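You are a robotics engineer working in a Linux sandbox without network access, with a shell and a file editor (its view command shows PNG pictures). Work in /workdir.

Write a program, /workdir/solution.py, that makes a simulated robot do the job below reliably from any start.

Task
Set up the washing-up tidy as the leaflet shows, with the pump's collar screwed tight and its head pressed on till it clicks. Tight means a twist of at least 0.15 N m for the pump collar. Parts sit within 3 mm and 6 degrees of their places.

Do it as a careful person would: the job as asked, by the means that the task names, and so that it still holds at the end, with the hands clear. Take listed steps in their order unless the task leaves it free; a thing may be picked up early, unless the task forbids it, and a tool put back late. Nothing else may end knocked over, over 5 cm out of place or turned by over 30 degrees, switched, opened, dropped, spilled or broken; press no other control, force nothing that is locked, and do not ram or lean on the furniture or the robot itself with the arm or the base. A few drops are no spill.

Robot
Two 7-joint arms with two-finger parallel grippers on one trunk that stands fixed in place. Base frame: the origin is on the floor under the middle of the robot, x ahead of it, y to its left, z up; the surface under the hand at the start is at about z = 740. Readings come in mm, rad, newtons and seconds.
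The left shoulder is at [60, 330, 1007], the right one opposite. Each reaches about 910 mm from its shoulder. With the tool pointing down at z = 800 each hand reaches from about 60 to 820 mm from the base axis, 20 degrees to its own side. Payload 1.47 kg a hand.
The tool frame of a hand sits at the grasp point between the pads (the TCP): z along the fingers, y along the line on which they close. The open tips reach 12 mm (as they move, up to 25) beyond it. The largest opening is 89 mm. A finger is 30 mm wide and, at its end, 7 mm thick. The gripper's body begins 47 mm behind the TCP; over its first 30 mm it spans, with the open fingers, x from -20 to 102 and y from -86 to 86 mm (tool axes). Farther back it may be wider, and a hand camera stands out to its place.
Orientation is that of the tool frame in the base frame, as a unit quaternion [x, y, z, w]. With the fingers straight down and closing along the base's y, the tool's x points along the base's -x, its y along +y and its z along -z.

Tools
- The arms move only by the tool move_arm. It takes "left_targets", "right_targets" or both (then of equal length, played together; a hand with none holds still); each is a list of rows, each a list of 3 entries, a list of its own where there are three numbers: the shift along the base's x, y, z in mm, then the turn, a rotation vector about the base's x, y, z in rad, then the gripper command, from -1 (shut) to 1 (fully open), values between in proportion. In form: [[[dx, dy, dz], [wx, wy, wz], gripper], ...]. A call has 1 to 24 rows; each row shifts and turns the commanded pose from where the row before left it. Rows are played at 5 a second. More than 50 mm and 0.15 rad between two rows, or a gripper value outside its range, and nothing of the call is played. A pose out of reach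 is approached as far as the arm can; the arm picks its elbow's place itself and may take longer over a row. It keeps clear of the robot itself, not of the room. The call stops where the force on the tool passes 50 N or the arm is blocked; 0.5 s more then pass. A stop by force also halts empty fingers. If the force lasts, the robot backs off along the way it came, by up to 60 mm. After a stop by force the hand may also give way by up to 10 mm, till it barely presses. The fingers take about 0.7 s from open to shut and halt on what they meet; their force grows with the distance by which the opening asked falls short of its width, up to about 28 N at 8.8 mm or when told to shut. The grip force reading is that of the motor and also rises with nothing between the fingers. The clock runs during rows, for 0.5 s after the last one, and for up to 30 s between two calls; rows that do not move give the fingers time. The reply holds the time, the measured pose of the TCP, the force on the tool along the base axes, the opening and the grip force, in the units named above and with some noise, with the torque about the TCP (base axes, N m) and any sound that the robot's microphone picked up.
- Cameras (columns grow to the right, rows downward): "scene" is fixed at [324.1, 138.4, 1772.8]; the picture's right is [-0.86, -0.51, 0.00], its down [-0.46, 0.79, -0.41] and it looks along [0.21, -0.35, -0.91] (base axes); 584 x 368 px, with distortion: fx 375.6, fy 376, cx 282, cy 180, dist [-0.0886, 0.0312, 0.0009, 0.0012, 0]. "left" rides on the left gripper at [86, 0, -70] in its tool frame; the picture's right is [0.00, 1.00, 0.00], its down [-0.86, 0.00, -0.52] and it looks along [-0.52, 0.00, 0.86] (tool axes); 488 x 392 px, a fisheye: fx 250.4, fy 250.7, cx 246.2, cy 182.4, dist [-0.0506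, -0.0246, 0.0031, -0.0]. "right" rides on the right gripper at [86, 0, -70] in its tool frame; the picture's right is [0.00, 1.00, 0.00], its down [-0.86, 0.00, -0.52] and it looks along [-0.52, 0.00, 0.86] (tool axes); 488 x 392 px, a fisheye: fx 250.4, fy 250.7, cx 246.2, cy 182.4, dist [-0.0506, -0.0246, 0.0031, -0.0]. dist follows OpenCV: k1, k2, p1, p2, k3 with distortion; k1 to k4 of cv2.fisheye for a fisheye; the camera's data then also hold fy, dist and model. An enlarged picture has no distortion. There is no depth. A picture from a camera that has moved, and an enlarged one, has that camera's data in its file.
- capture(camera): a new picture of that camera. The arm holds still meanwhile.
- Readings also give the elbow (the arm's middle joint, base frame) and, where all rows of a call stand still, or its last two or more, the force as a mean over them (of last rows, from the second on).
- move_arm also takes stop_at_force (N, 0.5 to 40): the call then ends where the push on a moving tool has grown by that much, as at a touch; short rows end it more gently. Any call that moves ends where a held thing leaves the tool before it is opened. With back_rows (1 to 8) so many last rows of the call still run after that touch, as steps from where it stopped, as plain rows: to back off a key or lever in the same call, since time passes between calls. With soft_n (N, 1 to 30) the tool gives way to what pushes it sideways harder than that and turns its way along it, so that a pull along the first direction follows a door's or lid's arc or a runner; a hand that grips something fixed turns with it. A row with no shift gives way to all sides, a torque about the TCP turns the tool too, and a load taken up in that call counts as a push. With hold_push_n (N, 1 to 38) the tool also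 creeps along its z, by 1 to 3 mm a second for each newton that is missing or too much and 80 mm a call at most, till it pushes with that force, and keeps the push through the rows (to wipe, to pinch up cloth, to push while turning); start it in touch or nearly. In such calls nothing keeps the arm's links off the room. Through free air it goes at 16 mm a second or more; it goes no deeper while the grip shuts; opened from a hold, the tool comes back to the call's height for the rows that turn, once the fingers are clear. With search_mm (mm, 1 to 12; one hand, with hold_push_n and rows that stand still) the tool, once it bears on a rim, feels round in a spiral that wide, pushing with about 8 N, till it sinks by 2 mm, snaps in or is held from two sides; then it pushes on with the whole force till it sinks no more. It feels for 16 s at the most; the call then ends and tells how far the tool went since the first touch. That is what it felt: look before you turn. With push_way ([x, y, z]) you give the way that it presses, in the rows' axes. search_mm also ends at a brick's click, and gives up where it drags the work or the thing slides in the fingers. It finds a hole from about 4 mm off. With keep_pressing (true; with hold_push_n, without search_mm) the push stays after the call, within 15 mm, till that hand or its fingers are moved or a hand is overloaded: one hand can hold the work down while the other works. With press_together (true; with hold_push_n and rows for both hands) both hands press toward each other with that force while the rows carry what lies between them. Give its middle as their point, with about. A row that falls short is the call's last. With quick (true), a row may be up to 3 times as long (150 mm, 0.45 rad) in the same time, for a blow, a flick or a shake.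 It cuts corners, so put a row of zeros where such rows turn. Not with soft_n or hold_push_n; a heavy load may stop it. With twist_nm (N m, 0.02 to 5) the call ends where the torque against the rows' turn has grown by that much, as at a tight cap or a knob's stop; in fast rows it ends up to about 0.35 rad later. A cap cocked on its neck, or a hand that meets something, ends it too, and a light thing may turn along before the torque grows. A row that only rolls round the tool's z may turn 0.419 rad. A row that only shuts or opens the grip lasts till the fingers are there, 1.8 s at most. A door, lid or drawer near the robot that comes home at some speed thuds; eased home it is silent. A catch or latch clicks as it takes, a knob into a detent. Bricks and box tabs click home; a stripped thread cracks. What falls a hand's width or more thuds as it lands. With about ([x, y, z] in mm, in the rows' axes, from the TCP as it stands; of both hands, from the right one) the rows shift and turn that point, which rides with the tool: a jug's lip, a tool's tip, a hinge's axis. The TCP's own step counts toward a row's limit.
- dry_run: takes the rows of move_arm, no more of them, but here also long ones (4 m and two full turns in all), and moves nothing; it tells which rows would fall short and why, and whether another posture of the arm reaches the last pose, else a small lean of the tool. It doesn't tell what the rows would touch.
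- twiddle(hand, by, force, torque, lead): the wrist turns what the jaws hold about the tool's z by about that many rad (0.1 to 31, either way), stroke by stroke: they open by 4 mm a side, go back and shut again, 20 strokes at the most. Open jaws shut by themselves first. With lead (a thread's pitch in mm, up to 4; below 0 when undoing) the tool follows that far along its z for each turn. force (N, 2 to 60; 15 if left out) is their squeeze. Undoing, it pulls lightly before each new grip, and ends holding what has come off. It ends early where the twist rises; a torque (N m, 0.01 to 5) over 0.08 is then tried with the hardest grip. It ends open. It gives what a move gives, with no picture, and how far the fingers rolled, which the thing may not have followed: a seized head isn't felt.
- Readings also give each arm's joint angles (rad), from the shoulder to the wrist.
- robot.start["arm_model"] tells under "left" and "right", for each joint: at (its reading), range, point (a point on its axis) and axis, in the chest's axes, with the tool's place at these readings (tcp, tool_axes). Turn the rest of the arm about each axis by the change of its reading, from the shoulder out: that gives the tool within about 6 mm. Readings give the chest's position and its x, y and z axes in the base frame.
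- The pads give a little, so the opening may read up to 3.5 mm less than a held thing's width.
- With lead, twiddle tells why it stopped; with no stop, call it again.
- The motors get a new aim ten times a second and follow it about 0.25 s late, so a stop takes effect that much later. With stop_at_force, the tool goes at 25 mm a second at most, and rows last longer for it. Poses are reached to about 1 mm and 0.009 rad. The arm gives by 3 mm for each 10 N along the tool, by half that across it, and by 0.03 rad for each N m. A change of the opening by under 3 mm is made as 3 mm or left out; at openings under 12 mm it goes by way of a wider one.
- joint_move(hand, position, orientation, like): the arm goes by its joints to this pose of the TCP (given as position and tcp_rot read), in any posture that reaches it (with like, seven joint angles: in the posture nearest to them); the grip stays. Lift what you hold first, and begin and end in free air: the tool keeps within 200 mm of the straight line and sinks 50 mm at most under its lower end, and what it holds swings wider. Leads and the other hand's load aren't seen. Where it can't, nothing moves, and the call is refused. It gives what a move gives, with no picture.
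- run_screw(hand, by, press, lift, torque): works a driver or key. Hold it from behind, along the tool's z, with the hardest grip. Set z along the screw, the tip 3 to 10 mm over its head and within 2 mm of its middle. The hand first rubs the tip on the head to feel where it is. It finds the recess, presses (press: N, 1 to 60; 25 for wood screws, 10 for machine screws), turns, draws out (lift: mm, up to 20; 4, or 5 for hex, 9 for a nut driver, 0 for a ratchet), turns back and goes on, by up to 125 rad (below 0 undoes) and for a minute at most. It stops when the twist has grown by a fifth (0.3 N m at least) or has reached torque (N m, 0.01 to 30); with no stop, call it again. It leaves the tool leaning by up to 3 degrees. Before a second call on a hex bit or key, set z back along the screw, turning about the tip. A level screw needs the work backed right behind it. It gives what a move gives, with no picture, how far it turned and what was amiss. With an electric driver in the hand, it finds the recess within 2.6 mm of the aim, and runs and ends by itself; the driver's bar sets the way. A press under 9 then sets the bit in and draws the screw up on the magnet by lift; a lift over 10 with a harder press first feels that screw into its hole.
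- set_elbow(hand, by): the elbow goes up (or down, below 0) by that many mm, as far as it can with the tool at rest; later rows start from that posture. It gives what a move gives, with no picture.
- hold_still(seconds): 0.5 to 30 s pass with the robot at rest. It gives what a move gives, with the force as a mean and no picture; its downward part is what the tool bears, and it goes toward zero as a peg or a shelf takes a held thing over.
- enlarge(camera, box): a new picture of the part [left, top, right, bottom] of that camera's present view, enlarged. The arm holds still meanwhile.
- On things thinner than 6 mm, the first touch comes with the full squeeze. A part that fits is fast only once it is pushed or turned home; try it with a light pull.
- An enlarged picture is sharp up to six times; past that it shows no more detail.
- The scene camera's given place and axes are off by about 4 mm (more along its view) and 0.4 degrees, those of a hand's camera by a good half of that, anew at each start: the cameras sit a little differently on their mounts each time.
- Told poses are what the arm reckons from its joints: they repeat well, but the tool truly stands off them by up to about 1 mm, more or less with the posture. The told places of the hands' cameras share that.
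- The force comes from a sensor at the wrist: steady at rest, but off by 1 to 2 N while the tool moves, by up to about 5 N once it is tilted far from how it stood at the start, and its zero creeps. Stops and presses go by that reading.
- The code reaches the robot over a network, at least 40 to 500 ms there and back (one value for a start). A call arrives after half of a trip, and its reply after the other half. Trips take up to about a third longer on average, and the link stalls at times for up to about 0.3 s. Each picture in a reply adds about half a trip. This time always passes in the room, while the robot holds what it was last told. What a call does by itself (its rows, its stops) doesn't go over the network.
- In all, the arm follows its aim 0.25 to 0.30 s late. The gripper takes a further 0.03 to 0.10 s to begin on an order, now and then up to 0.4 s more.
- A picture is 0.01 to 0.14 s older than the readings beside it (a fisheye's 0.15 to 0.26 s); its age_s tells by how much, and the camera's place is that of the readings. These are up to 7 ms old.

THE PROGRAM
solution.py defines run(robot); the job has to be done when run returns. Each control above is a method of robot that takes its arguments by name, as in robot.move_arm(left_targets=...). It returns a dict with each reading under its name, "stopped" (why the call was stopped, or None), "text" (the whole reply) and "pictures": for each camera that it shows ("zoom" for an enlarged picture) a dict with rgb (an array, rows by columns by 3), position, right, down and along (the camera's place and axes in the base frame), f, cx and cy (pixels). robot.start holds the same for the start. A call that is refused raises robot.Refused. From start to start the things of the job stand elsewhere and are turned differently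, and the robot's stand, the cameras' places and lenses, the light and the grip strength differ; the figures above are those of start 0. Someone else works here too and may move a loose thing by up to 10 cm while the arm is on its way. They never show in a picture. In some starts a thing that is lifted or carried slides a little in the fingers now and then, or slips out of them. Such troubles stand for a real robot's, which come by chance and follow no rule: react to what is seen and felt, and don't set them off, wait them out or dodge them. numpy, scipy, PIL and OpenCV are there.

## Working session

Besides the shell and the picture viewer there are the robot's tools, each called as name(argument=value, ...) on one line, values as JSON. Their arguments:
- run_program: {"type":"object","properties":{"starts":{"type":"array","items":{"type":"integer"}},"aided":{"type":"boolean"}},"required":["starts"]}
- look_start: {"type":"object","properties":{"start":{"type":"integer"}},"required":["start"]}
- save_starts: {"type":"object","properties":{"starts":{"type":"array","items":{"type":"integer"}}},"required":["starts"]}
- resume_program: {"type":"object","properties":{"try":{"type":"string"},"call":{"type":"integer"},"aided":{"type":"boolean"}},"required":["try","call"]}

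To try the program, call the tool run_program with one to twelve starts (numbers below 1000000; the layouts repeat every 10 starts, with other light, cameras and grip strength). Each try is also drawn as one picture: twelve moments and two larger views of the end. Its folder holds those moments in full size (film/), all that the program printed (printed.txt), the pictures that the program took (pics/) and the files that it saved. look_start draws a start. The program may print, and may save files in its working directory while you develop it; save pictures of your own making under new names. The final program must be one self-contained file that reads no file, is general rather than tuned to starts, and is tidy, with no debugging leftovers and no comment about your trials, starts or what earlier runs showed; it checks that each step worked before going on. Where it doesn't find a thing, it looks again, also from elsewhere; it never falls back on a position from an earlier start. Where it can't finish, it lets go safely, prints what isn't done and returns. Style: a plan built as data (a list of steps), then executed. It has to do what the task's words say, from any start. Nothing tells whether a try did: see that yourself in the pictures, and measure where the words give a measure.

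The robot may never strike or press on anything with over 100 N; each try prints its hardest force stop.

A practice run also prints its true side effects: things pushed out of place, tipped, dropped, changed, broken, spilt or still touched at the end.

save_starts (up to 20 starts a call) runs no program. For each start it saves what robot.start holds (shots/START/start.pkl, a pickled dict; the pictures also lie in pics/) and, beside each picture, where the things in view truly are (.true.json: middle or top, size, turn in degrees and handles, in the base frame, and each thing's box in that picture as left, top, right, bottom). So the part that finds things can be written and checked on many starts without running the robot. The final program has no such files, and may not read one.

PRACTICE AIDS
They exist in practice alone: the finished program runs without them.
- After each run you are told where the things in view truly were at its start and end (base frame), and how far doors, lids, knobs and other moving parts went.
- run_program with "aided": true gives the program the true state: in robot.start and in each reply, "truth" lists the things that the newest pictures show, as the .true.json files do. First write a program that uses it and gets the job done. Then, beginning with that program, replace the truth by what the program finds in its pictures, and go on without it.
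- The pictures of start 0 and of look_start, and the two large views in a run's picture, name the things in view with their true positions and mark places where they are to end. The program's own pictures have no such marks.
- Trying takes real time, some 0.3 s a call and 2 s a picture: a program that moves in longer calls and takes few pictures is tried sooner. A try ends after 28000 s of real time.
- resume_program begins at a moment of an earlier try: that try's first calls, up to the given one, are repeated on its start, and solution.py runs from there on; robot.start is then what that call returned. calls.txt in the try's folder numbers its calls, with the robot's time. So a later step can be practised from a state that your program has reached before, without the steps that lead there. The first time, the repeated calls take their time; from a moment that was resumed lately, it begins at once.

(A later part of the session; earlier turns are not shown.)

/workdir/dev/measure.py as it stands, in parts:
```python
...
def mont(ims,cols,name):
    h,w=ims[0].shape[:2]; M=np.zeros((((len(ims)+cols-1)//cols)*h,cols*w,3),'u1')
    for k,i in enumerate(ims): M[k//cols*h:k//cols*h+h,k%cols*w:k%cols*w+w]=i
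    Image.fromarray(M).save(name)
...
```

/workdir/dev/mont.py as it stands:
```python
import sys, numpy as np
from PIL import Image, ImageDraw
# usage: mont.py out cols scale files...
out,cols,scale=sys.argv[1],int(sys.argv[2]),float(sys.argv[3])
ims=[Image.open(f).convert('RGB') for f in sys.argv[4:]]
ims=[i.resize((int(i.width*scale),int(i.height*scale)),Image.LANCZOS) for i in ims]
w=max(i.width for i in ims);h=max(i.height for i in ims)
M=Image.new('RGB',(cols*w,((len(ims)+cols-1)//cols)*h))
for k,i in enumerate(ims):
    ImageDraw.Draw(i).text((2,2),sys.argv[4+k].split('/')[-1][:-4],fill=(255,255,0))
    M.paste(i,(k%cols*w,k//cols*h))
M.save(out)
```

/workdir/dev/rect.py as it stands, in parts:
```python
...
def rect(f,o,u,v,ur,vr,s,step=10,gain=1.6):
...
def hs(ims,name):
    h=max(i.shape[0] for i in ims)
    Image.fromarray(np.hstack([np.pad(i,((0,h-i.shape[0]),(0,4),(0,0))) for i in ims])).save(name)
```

View /workdir/pics/m.png

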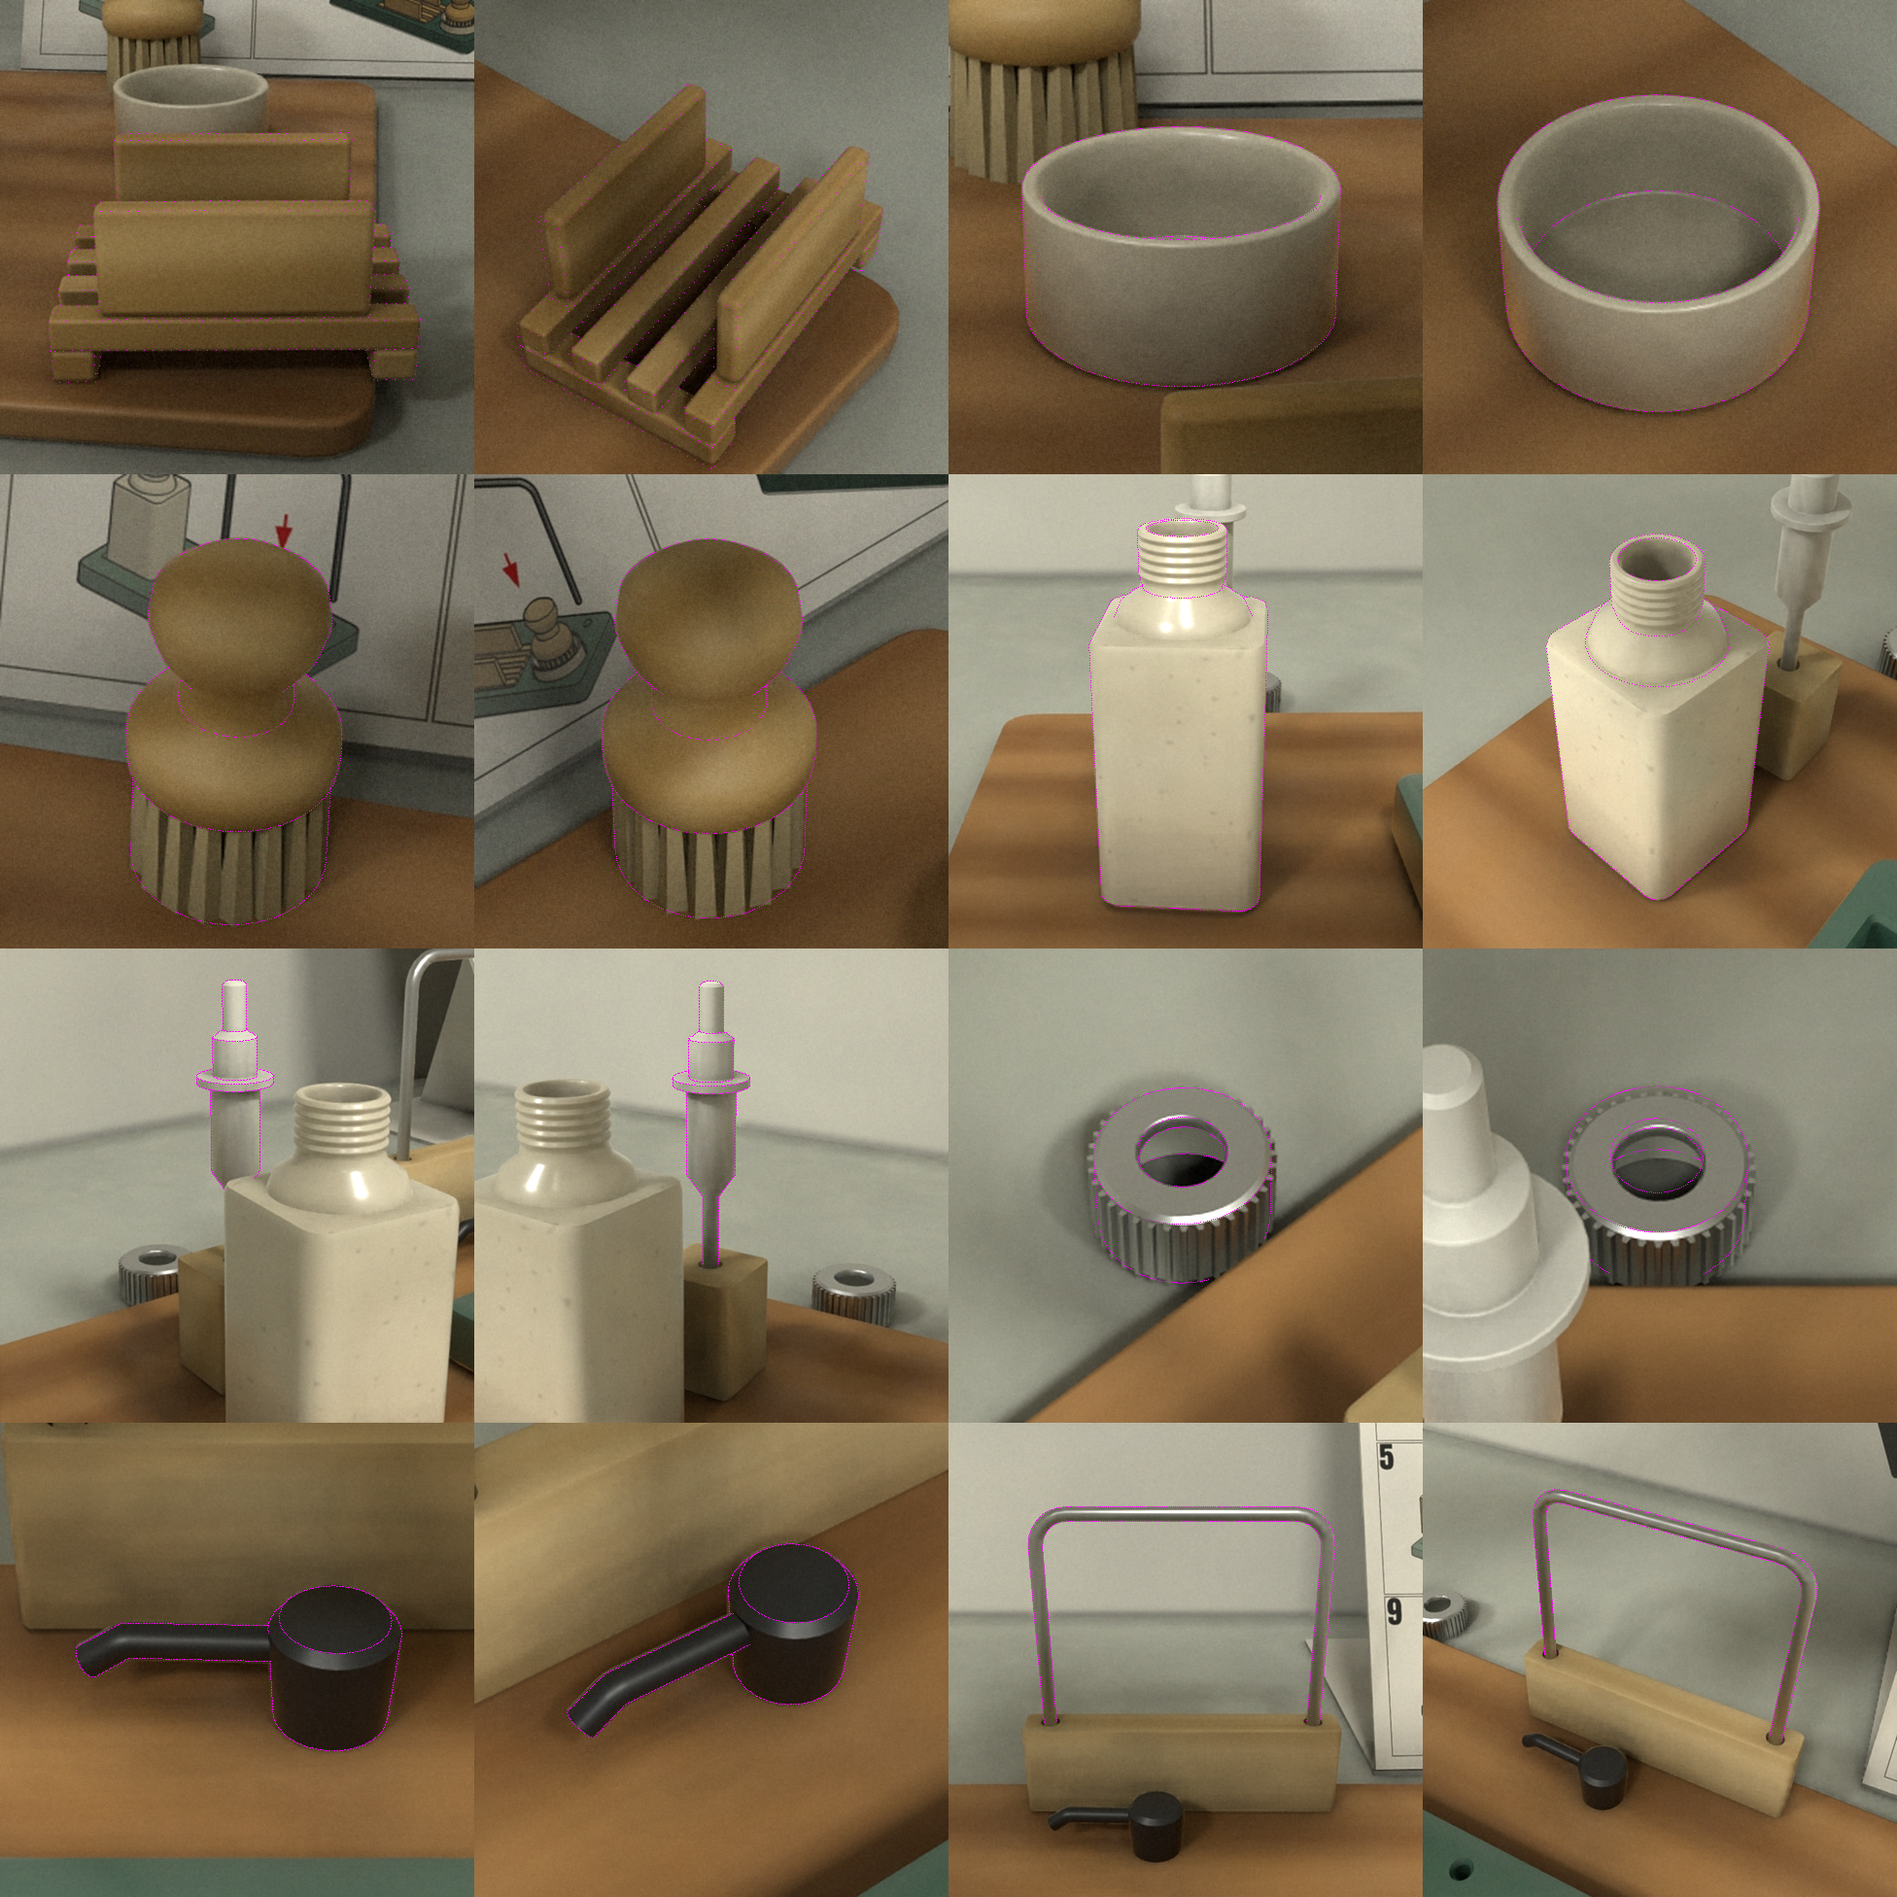

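```bash
cd /workdir
cat > t3.py <<'EOF'
import sys; sys.path.insert(0,'dev')
from rect import *
a=np.radians(-88); X=np.array([np.cos(a),np.sin(a),0]); Y=np.array([-np.sin(a),np.cos(a),0]); t=np.radians(27)
o=np.array([843,-310,740.])-96.5*Y; up=Y*np.sin(t)+np.array([0,0,np.cos(t)])
ims=[rect('runs/003_start1/pics/%03d_zoom.png'%n,o,X,up,(-225,225),(-15,315),3,20,1.5) for n in (4,5,7,9,11,6)]
base=np.zeros_like(ims[0])
for n,i in zip((4,5,7,9,11,6),ims):
    m=(i[...,0]>60)&(base[...,0]<=60); base[m]=i[m]
hs([base],'pics/m.png')
EOF
python3 t3.py
```

```text
(no output)
```

View /workdir/pics/m.png

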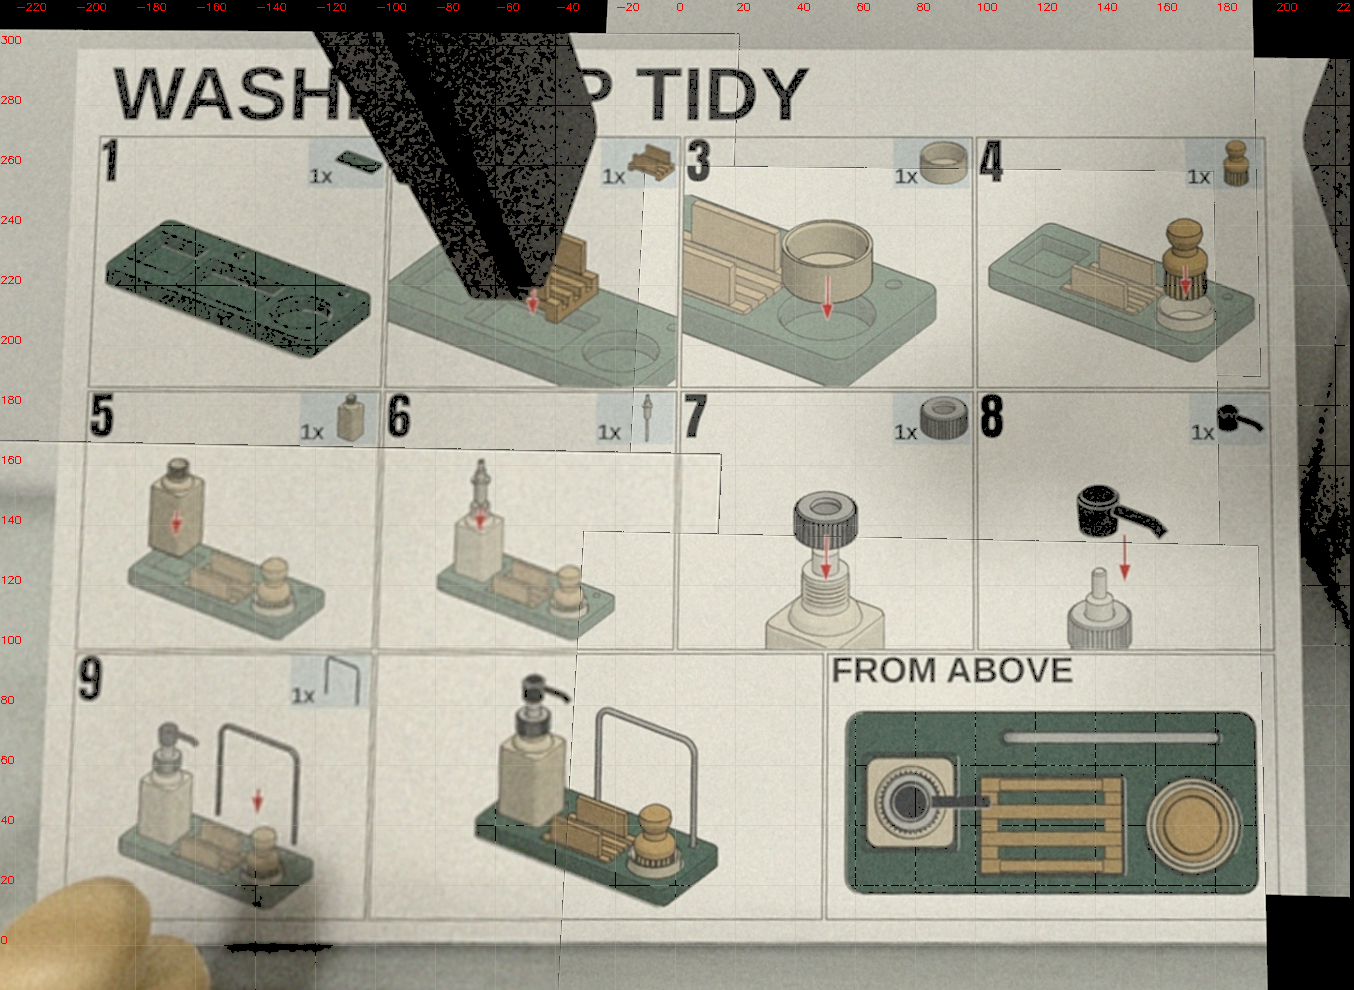

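```bash
cd /workdir && ls -la . src dev runs shots | head -120
```

```text
.:
total 68
drwxr-xr-x  8 agent agent 4096 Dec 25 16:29 .
drwxr-xr-x 22 root  root  4096 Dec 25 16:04 ..
drwxr-xr-x  2 agent agent 4096 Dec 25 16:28 dev
-rw-r--r--  1 agent agent  457 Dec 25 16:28 mounts.pkl
drwxr-xr-x  2 agent agent 4096 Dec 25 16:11 pics
drwxr-xr-x 10 agent agent 4096 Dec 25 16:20 runs
drwxr-xr-x 22 agent agent 4096 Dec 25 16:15 shots
-rw-r--r--  1 agent agent 4451 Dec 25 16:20 solution.py
drwxr-xr-x  2 agent agent 4096 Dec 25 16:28 src
drwxr-xr-x  3 agent agent 4096 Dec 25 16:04 start0
-rw-r--r--  1 agent agent 1165 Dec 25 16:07 t1.py
-rw-r--r--  1 agent agent  461 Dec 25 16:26 t2.py
-rw-r--r--  1 agent agent  495 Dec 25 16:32 t3.py
-rw-r--r--  1 agent agent  809 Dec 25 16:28 t4.py
-rw-r--r--  1 agent agent 1417 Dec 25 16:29 t5.py

dev:
total 28
drwxr-xr-x 2 agent agent 4096 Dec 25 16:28 .
drwxr-xr-x 8 agent agent 4096 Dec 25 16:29 ..
-rw-r--r-- 1 agent agent 2275 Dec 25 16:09 base.py
-rw-r--r-- 1 agent agent 4012 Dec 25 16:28 measure.py
-rw-r--r-- 1 agent agent  575 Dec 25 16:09 mont.py
-rw-r--r-- 1 agent agent 1371 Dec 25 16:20 rect.py
-rw-r--r-- 1 agent agent 3602 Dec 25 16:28 shapes.py

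runs:
total 40
drwxr-xr-x 10 agent agent 4096 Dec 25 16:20 .
drwxr-xr-x  8 agent agent 4096 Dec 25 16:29 ..
drwxr-xr-x  4 agent agent 4096 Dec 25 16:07 002_start0
drwxr-xr-x  4 agent agent 4096 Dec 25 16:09 003_start1
drwxr-xr-x  4 agent agent 4096 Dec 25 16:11 004_start1
drwxr-xr-x  4 agent agent 4096 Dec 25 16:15 006_start0
drwxr-xr-x  4 agent agent 4096 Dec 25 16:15 006_start2
drwxr-xr-x  4 agent agent 4096 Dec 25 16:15 006_start8
drwxr-xr-x  4 agent agent 4096 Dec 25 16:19 007_start1
drwxr-xr-x  4 agent agent 4096 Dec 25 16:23 008_start1

shots:
total 88
drwxr-xr-x 22 agent agent 4096 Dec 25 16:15 .
drwxr-xr-x  8 agent agent 4096 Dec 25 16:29 ..
drwxr-xr-x  3 agent agent 4096 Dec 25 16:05 0
drwxr-xr-x  3 agent agent 4096 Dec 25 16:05 1
drwxr-xr-x  3 agent agent 4096 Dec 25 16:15 10
drwxr-xr-x  3 agent agent 4096 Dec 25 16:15 11
drwxr-xr-x  3 agent agent 4096 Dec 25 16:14 12
drwxr-xr-x  3 agent agent 4096 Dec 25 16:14 13
drwxr-xr-x  3 agent agent 4096 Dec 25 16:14 14
drwxr-xr-x  3 agent agent 4096 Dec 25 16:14 15
drwxr-xr-x  3 agent agent 4096 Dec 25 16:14 16
drwxr-xr-x  3 agent agent 4096 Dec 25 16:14 17
drwxr-xr-x  3 agent agent 4096 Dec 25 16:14 18
drwxr-xr-x  3 agent agent 4096 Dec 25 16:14 19
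drwxr-xr-x  3 agent agent 4096 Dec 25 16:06 2
drwxr-xr-x  3 agent agent 4096 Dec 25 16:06 3
drwxr-xr-x  3 agent agent 4096 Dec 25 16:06 4
drwxr-xr-x  3 agent agent 4096 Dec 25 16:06 5
drwxr-xr-x  3 agent agent 4096 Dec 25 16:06 6
drwxr-xr-x  3 agent agent 4096 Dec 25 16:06 7
drwxr-xr-x  3 agent agent 4096 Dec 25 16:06 8
drwxr-xr-x  3 agent agent 4096 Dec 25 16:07 9

src:
total 24
drwxr-xr-x 2 agent agent 4096 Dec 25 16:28 .
drwxr-xr-x 8 agent agent 4096 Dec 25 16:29 ..
-rw-r--r-- 1 agent agent 6383 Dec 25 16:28 a_geometry.py
-rw-r--r-- 1 agent agent 7297 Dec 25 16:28 c_vision.py
```

```bash
cd /workdir && cat src/a_geometry.py src/c_vision.py
```

```text
"""Sets up the washing-up tidy as its leaflet shows.

The parts are found and measured by fitting their shapes to the pictures of the hand cameras.
Grips and paths are chosen with a model of the arms and of the things on the bench.
Lengths are in mm and angles in rad; a pose is a 4 x 4 matrix.
"""
import itertools
from dataclasses import dataclass, field

import cv2
import numpy as np
from scipy.spatial import Delaunay, cKDTree
from scipy.spatial.transform import Rotation

X, Y, Z = np.eye(3)
DEG = np.pi / 180


# ---------------------------------------------------------------- poses

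def unit(v):
    v = np.asarray(v, float)
    return v / np.maximum(np.linalg.norm(v, axis=-1, keepdims=True), 1e-9)


def rot(rotvec):
    return Rotation.from_rotvec(rotvec).as_matrix()


def rotvec_of(matrix):
    return Rotation.from_matrix(matrix).as_rotvec()


def pose_of(position=(0, 0, 0), axes=None):
    pose = np.eye(4)
    pose[:3, 3] = position
    if axes is not None:
        pose[:3, :3] = axes
    return pose


def turned(rotvec):
    return pose_of(axes=rot(rotvec))


def inv(pose):
    return np.linalg.inv(pose)


def carry(pose, points):
    """Points given in the frame `pose`, in its parent frame."""
    return np.asarray(points) @ pose[:3, :3].T + pose[:3, 3]


def shifted(pose, shift):
    return pose_of(shift) @ pose


def twisted(pose, twist, pivot):
    """The pose turned by twist[3:] about `pivot` and shifted by twist[:3]."""
    return pose_of(pivot + twist[:3]) @ turned(twist[3:]) @ pose_of(-pivot) @ pose


def angle_between(a, b):
    return float(np.arccos(np.clip(unit(a) @ unit(b), -1, 1)))


def turn_onto(a, b):
    """The shortest rotation vector that turns direction a into direction b."""
    return unit(np.cross(a, b)) * angle_between(a, b)


def heading(direction):
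    return float(np.arctan2(direction[1], direction[0]))


def wrapped(angle, period=2 * np.pi):
    return (angle + period / 2) % period - period / 2


# ---------------------------------------------------------------- meshes

class Mesh:
    """Triangles, with the edges that can show in a picture."""

    def __init__(self, *pieces):
        starts = np.cumsum([0] + [len(points) for points, _ in pieces])
        self.points = np.vstack([points for points, _ in pieces])
        faces = np.vstack([faces + start for (_, faces), start in zip(pieces, starts)])
        _, first, same = np.unique(np.round(self.points, 3) + 0.0, axis=0, return_index=True, return_inverse=True)
        faces = first[same.ravel()][faces]
        corners = self.points[faces]
        normals = np.cross(corners[:, 1] - corners[:, 0], corners[:, 2] - corners[:, 0])
        areas = np.linalg.norm(normals, axis=1) / 2
        self.faces, self.normals, self.areas = faces[areas > 1e-6], unit(normals[areas > 1e-6]), areas[areas > 1e-6]
        sides = np.sort(self.faces[:, [0, 1, 1, 2, 2, 0]].reshape(-1, 2), axis=1)
        order = np.lexsort(sides.T)
        pairs = np.flatnonzero((sides[order[:-1]] == sides[order[1:]]).all(axis=1))
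        self.edges = sides[order[pairs]]
        self.beside = np.stack([order[pairs], order[pairs + 1]], axis=1) // 3
        self.creased = (self.normals[self.beside[:, 0]] * self.normals[self.beside[:, 1]]).sum(axis=1) < np.cos(52 * DEG)
        self.middle = (self.points.min(axis=0) + self.points.max(axis=0)) / 2
        self.radius = np.linalg.norm(self.points - self.middle, axis=1).max()

    def scatter(self, count):
        """Points spread evenly over the surface, and the normals there."""
        chance = np.random.default_rng(0)
        which = np.searchsorted(np.cumsum(self.areas) / self.areas.sum(), (np.arange(count) + 0.5) / count)
        shares = chance.dirichlet(np.ones(3), count)
        return np.einsum('nk,nkj->nj', shares, self.points[self.faces[which]]), self.normals[which]


def loft(rings, capped=(True, True)):
    """A skin over closed rings of equally many points, which run anticlockwise about the way it grows."""
    rings = np.array(rings, float)
    if capped[0]:
        rings = np.concatenate([np.broadcast_to(rings[0].mean(axis=0), rings[:1].shape), rings])
    if capped[1]:
        rings = np.concatenate([rings, np.broadcast_to(rings[-1].mean(axis=0), rings[:1].shape)])
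    index = np.arange(rings.shape[0] * rings.shape[1]).reshape(rings.shape[:2])
    beside = np.roll(index, -1, axis=1)
    faces = np.stack([index[:-1], beside[:-1], beside[1:], index[:-1], beside[1:], index[1:]], axis=-1)
    return rings.reshape(-1, 3), faces.reshape(-1, 3)


def ring(half_x, half_y, corner, z, at=(0, 0), steps=4):
    """A rectangle with round corners; a circle where all three sizes agree."""
    angles = (np.arange(4)[:, None] + np.linspace(0, 1, steps + 1)) * np.pi / 2
    signs = np.array([[1, 1], [-1, 1], [-1, -1], [1, -1]])[:, None]
    flat = signs * [half_x - corner, half_y - corner] + corner * np.stack([np.cos(angles), np.sin(angles)], axis=-1)
    return np.column_stack([flat.reshape(-1, 2) + at, np.full(4 * (steps + 1), z)])


def lathe(profile, steps=10):
    """A round body from (radius, height) pairs, listed from the bottom outward and up."""
    return loft([ring(r, r, r, z, steps=steps) for r, z in profile])


def block(low, high):
    (x, y, _), (half_x, half_y, _) = np.add(low, high) / 2, np.subtract(high, low) / 2
    return loft([ring(half_x, half_y, 0, z, (x, y), 1) for z in (low[2], high[2])])


def tube(path, radius):
    """A round bar along (x, z) points."""
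    path = np.array([(x, 0, z) for x, z in path], float)
    legs = unit(np.diff(path, axis=0))
    ways = unit(np.vstack([legs[:1], legs[:-1] + legs[1:], legs[-1:]]))
    circle = ring(radius, radius, radius, 0)
    return loft([point + circle[:, :1] * np.cross(Y, way) + circle[:, 1:2] * Y for point, way in zip(path, ways)])


def plate(outline, holes):
    """A level face inside one ring, with holes."""
    def dense(loop):
        ends = np.roll(loop, -1, axis=0)
        return np.vstack([np.linspace(a, b, int(np.linalg.norm(b - a) // 12) + 1, endpoint=False) for a, b in zip(loop, ends)])
    loops = [dense(loop) for loop in [outline] + holes]
    points = np.vstack(loops)
    owner = np.repeat(np.arange(len(loops)), [len(loop) for loop in loops])
    faces = Delaunay(points[:, :2]).simplices
    return points, faces[(owner[faces] != owner[faces[:, :1]]).any(axis=1) | (owner[faces[:, 0]] == 0)]


# ---------------------------------------------------------------- fitting shapes to pictures

class View:
    """An undistorted picture, its camera's pose and the edges in it."""

    def __init__(self, picture, hand, mount):
        self.hand = hand
        self.told = camera_pose(picture)
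        self.pose = self.told @ mount
        self.f, self.centre = picture['f'], np.array([picture['cx'], picture['cy']])
        self.rgb = cv2.GaussianBlur(picture['rgb'].astype(np.float32), (0, 0), 1.1)
        self.size = np.array(self.rgb.shape[1::-1])
        slopes = [cv2.Scharr(self.rgb, cv2.CV_32F, dx, 1 - dx) / 32 for dx in (1, 0)]
        grey = [slope.mean(axis=2, keepdims=True) for slope in slopes]
        self.slopes = [mean + 1.6 * (slope - mean) for slope, mean in zip(slopes, grey)]
        self.grain = max(0.25, float(np.quantile(np.linalg.norm(self.slopes[0][::3, ::3], axis=2), 0.4)))
        self.hiding = []

    def project(self, points):
        local = carry(inv(self.pose), points)
        depth = np.maximum(local[..., 2], 1.0)
        return local[..., :2] / depth[..., None] * self.f + self.centre, depth

    def scale(self, point):
        """Pixels to a mm at that point."""
        return self.f / float(self.project(point)[1])

    def inside(self, pixels, margin=3):
        return ((pixels >= margin) & (pixels < self.size - margin)).all(axis=-1)

    def hidden(self, points, things, slack=1.2):
        """Which points lie behind one of the (mesh, pose) pairs."""
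        spots, depths = self.project(points)
        spots = spots.astype(np.float32)
        covered = np.zeros(len(points), bool)
        for mesh, pose in things if len(points) else ():
            eye = carry(inv(pose), self.pose[:3, 3])
            faces = mesh.faces[((eye - mesh.points[mesh.faces[:, 0]]) * mesh.normals).sum(axis=1) > 0]
            pixels, depth = self.project(carry(pose, mesh.points))
            corners, depth = pixels[faces].astype(np.float32), depth[faces]
            low, high = corners.min(axis=1), corners.max(axis=1)
            near = ((high >= spots.min(axis=0)) & (low <= spots.max(axis=0))).all(axis=1) & (depth.min(axis=1) > 1)
            corners, depth, low, high = corners[near], depth[near], low[near], high[near]
            point, face = np.nonzero((spots[:, :1] >= low[:, 0]) & (spots[:, :1] <= high[:, 0])
                                     & (spots[:, 1:] >= low[:, 1]) & (spots[:, 1:] <= high[:, 1]))
            a = corners[face] - spots[point, None]
            b, c = np.roll(a, -1, axis=1), np.roll(a, -2, axis=1)
            shares = c[..., 0] * b[..., 1] - c[..., 1] * b[..., 0]
            within = (shares >= 0).all(axis=1) & (shares.sum(axis=1) > 1e-3)
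            shares, point, face = shares[within], point[within], face[within]
            covered[point[shares.sum(axis=1) / (shares / depth[face]).sum(axis=1) < depths[point] - slack]] = True
        return covered

    def outline(self, mesh, pose, count, others=()):
        """Points on the edges of a mesh that show in this view, in the mesh's frame, and the edges' directions."""
        eye = carry(inv(pose), self.pose[:3, 3])
        facing = (unit(eye - mesh.points[mesh.faces[:, 0]]) * mesh.normals).sum(axis=1)[mesh.beside]
        rim = facing[:, 0] * facing[:, 1] < 0
        ends = mesh.points[mesh.edges[rim | (mesh.creased & (facing.min(axis=1) > 0))]]
        ways = ends[:, 1] - ends[:, 0]
        lengths = np.linalg.norm(np.cross(ways, unit(ends[:, 0] - eye)), axis=1)
        run = np.cumsum(lengths)
        along = (np.arange(count) + 0.5) / count * run[-1]
        edge = np.searchsorted(run, along)
        points = ends[edge, 1] - ways[edge] * ((run[edge] - along) / lengths[edge])[:, None]
        placed = carry(pose, points)
        keep = ~self.hidden(placed, [(mesh, pose)])
        whole = keep.sum()
        keep &= self.inside(self.project(placed)[0])
        keep[keep] = ~self.hidden(placed[keep], list(others) + self.hiding)
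        return points[keep], unit(ways[edge])[keep], keep.sum() / max(whole, 1)

    def across(self, points, ways):
        """The pixels of edge points and the directions across the edges there."""
        pixels = self.project(points)[0]
        along = unit(self.project(points + 0.1 * ways)[0] - pixels)
        return pixels, np.stack([-along[:, 1], along[:, 0]], axis=1)

    def edges_near(self, pixels, normals, reach, most=4):
        """The clearest edges within `reach` pixels along each normal: their offsets and how clear they are (0 to 1)."""
        step = max(0.7, reach / 30)
        offsets = np.arange(-np.ceil(reach / step) - 1, np.ceil(reach / step) + 2) * step
        tangents = np.stack([normals[:, 1], -normals[:, 0]], axis=1)
        line = pixels[:, None] + offsets[:, None] * normals[:, None]
        sx, sy = (sum(cv2.remap(slope, (line + side * tangents[:, None]).astype(np.float32), None, cv2.INTER_LINEAR)
                      for side in (-2, 0, 2)) / 3 for slope in self.slopes)
        nx, ny = normals[:, 0, None, None], normals[:, 1, None, None]
        rise, skew = ((sx * nx + sy * ny) ** 2).sum(axis=2), ((sy * nx - sx * ny) ** 2).sum(axis=2)
        rise, clean = np.sqrt(rise), np.maximum(rise - 4 * skew, 0)
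        before, here, after = rise[:, :-2], rise[:, 1:-1], rise[:, 2:]
        power = np.where((here > before) & (here >= after), clean[:, 1:-1], 0)
        found = offsets[1:-1] + step * np.clip(0.5 * (before - after) / np.minimum(before - 2 * here + after, -1e-6), -1, 1)
        best = np.argsort(-power, axis=1)[:, :most]
        power = np.take_along_axis(power, best, axis=1)
        return np.take_along_axis(found, best, axis=1), power / (power + (2.5 * self.grain) ** 2)


def camera_pose(picture):
    axes = np.column_stack([picture['right'], picture['down'], picture['along']])
    return pose_of(picture['position'], Rotation.from_matrix(axes).as_matrix())


class Match:
    """The edge points of one thing in one view, each with the picture's edges that it may belong to."""

    def __init__(self, view, mesh, pose, reach, others, count):
        self.view = view
        self.points, ways, self.share = view.outline(mesh, pose, count, others)
        self.scale = view.scale(carry(pose, mesh.middle))
        if len(self.points):
            self.pixels, self.normals = view.across(carry(pose, self.points), ways @ pose[:3, :3].T)
            self.offsets, self.clearness = view.edges_near(self.pixels, self.normals, max(reach * self.scale, 4))

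    def misses(self, pose, blur):
        """For each point: how far it lies from its likely edge (mm), its weight, and the pull of that edge in space."""
        placed = carry(pose, self.points)
        pixels, depth = self.view.project(placed)
        gaps = (self.offsets - ((pixels - self.pixels) * self.normals).sum(axis=1)[:, None]) / self.scale
        likely = self.clearness * np.exp(-0.5 * (gaps / max(blur, 0.8 / self.scale)) ** 2)
        total = (likely ** 2).sum(axis=1) + 1e-12
        slant = ((pixels - self.view.centre) * self.normals).sum(axis=1) / self.view.f
        pull = np.column_stack([self.normals, -slant]) * (self.view.f / depth / self.scale)[:, None]
        return (likely ** 2 * gaps).sum(axis=1) / total, likely.max(axis=1), pull @ self.view.pose[:3, :3].T, placed
```

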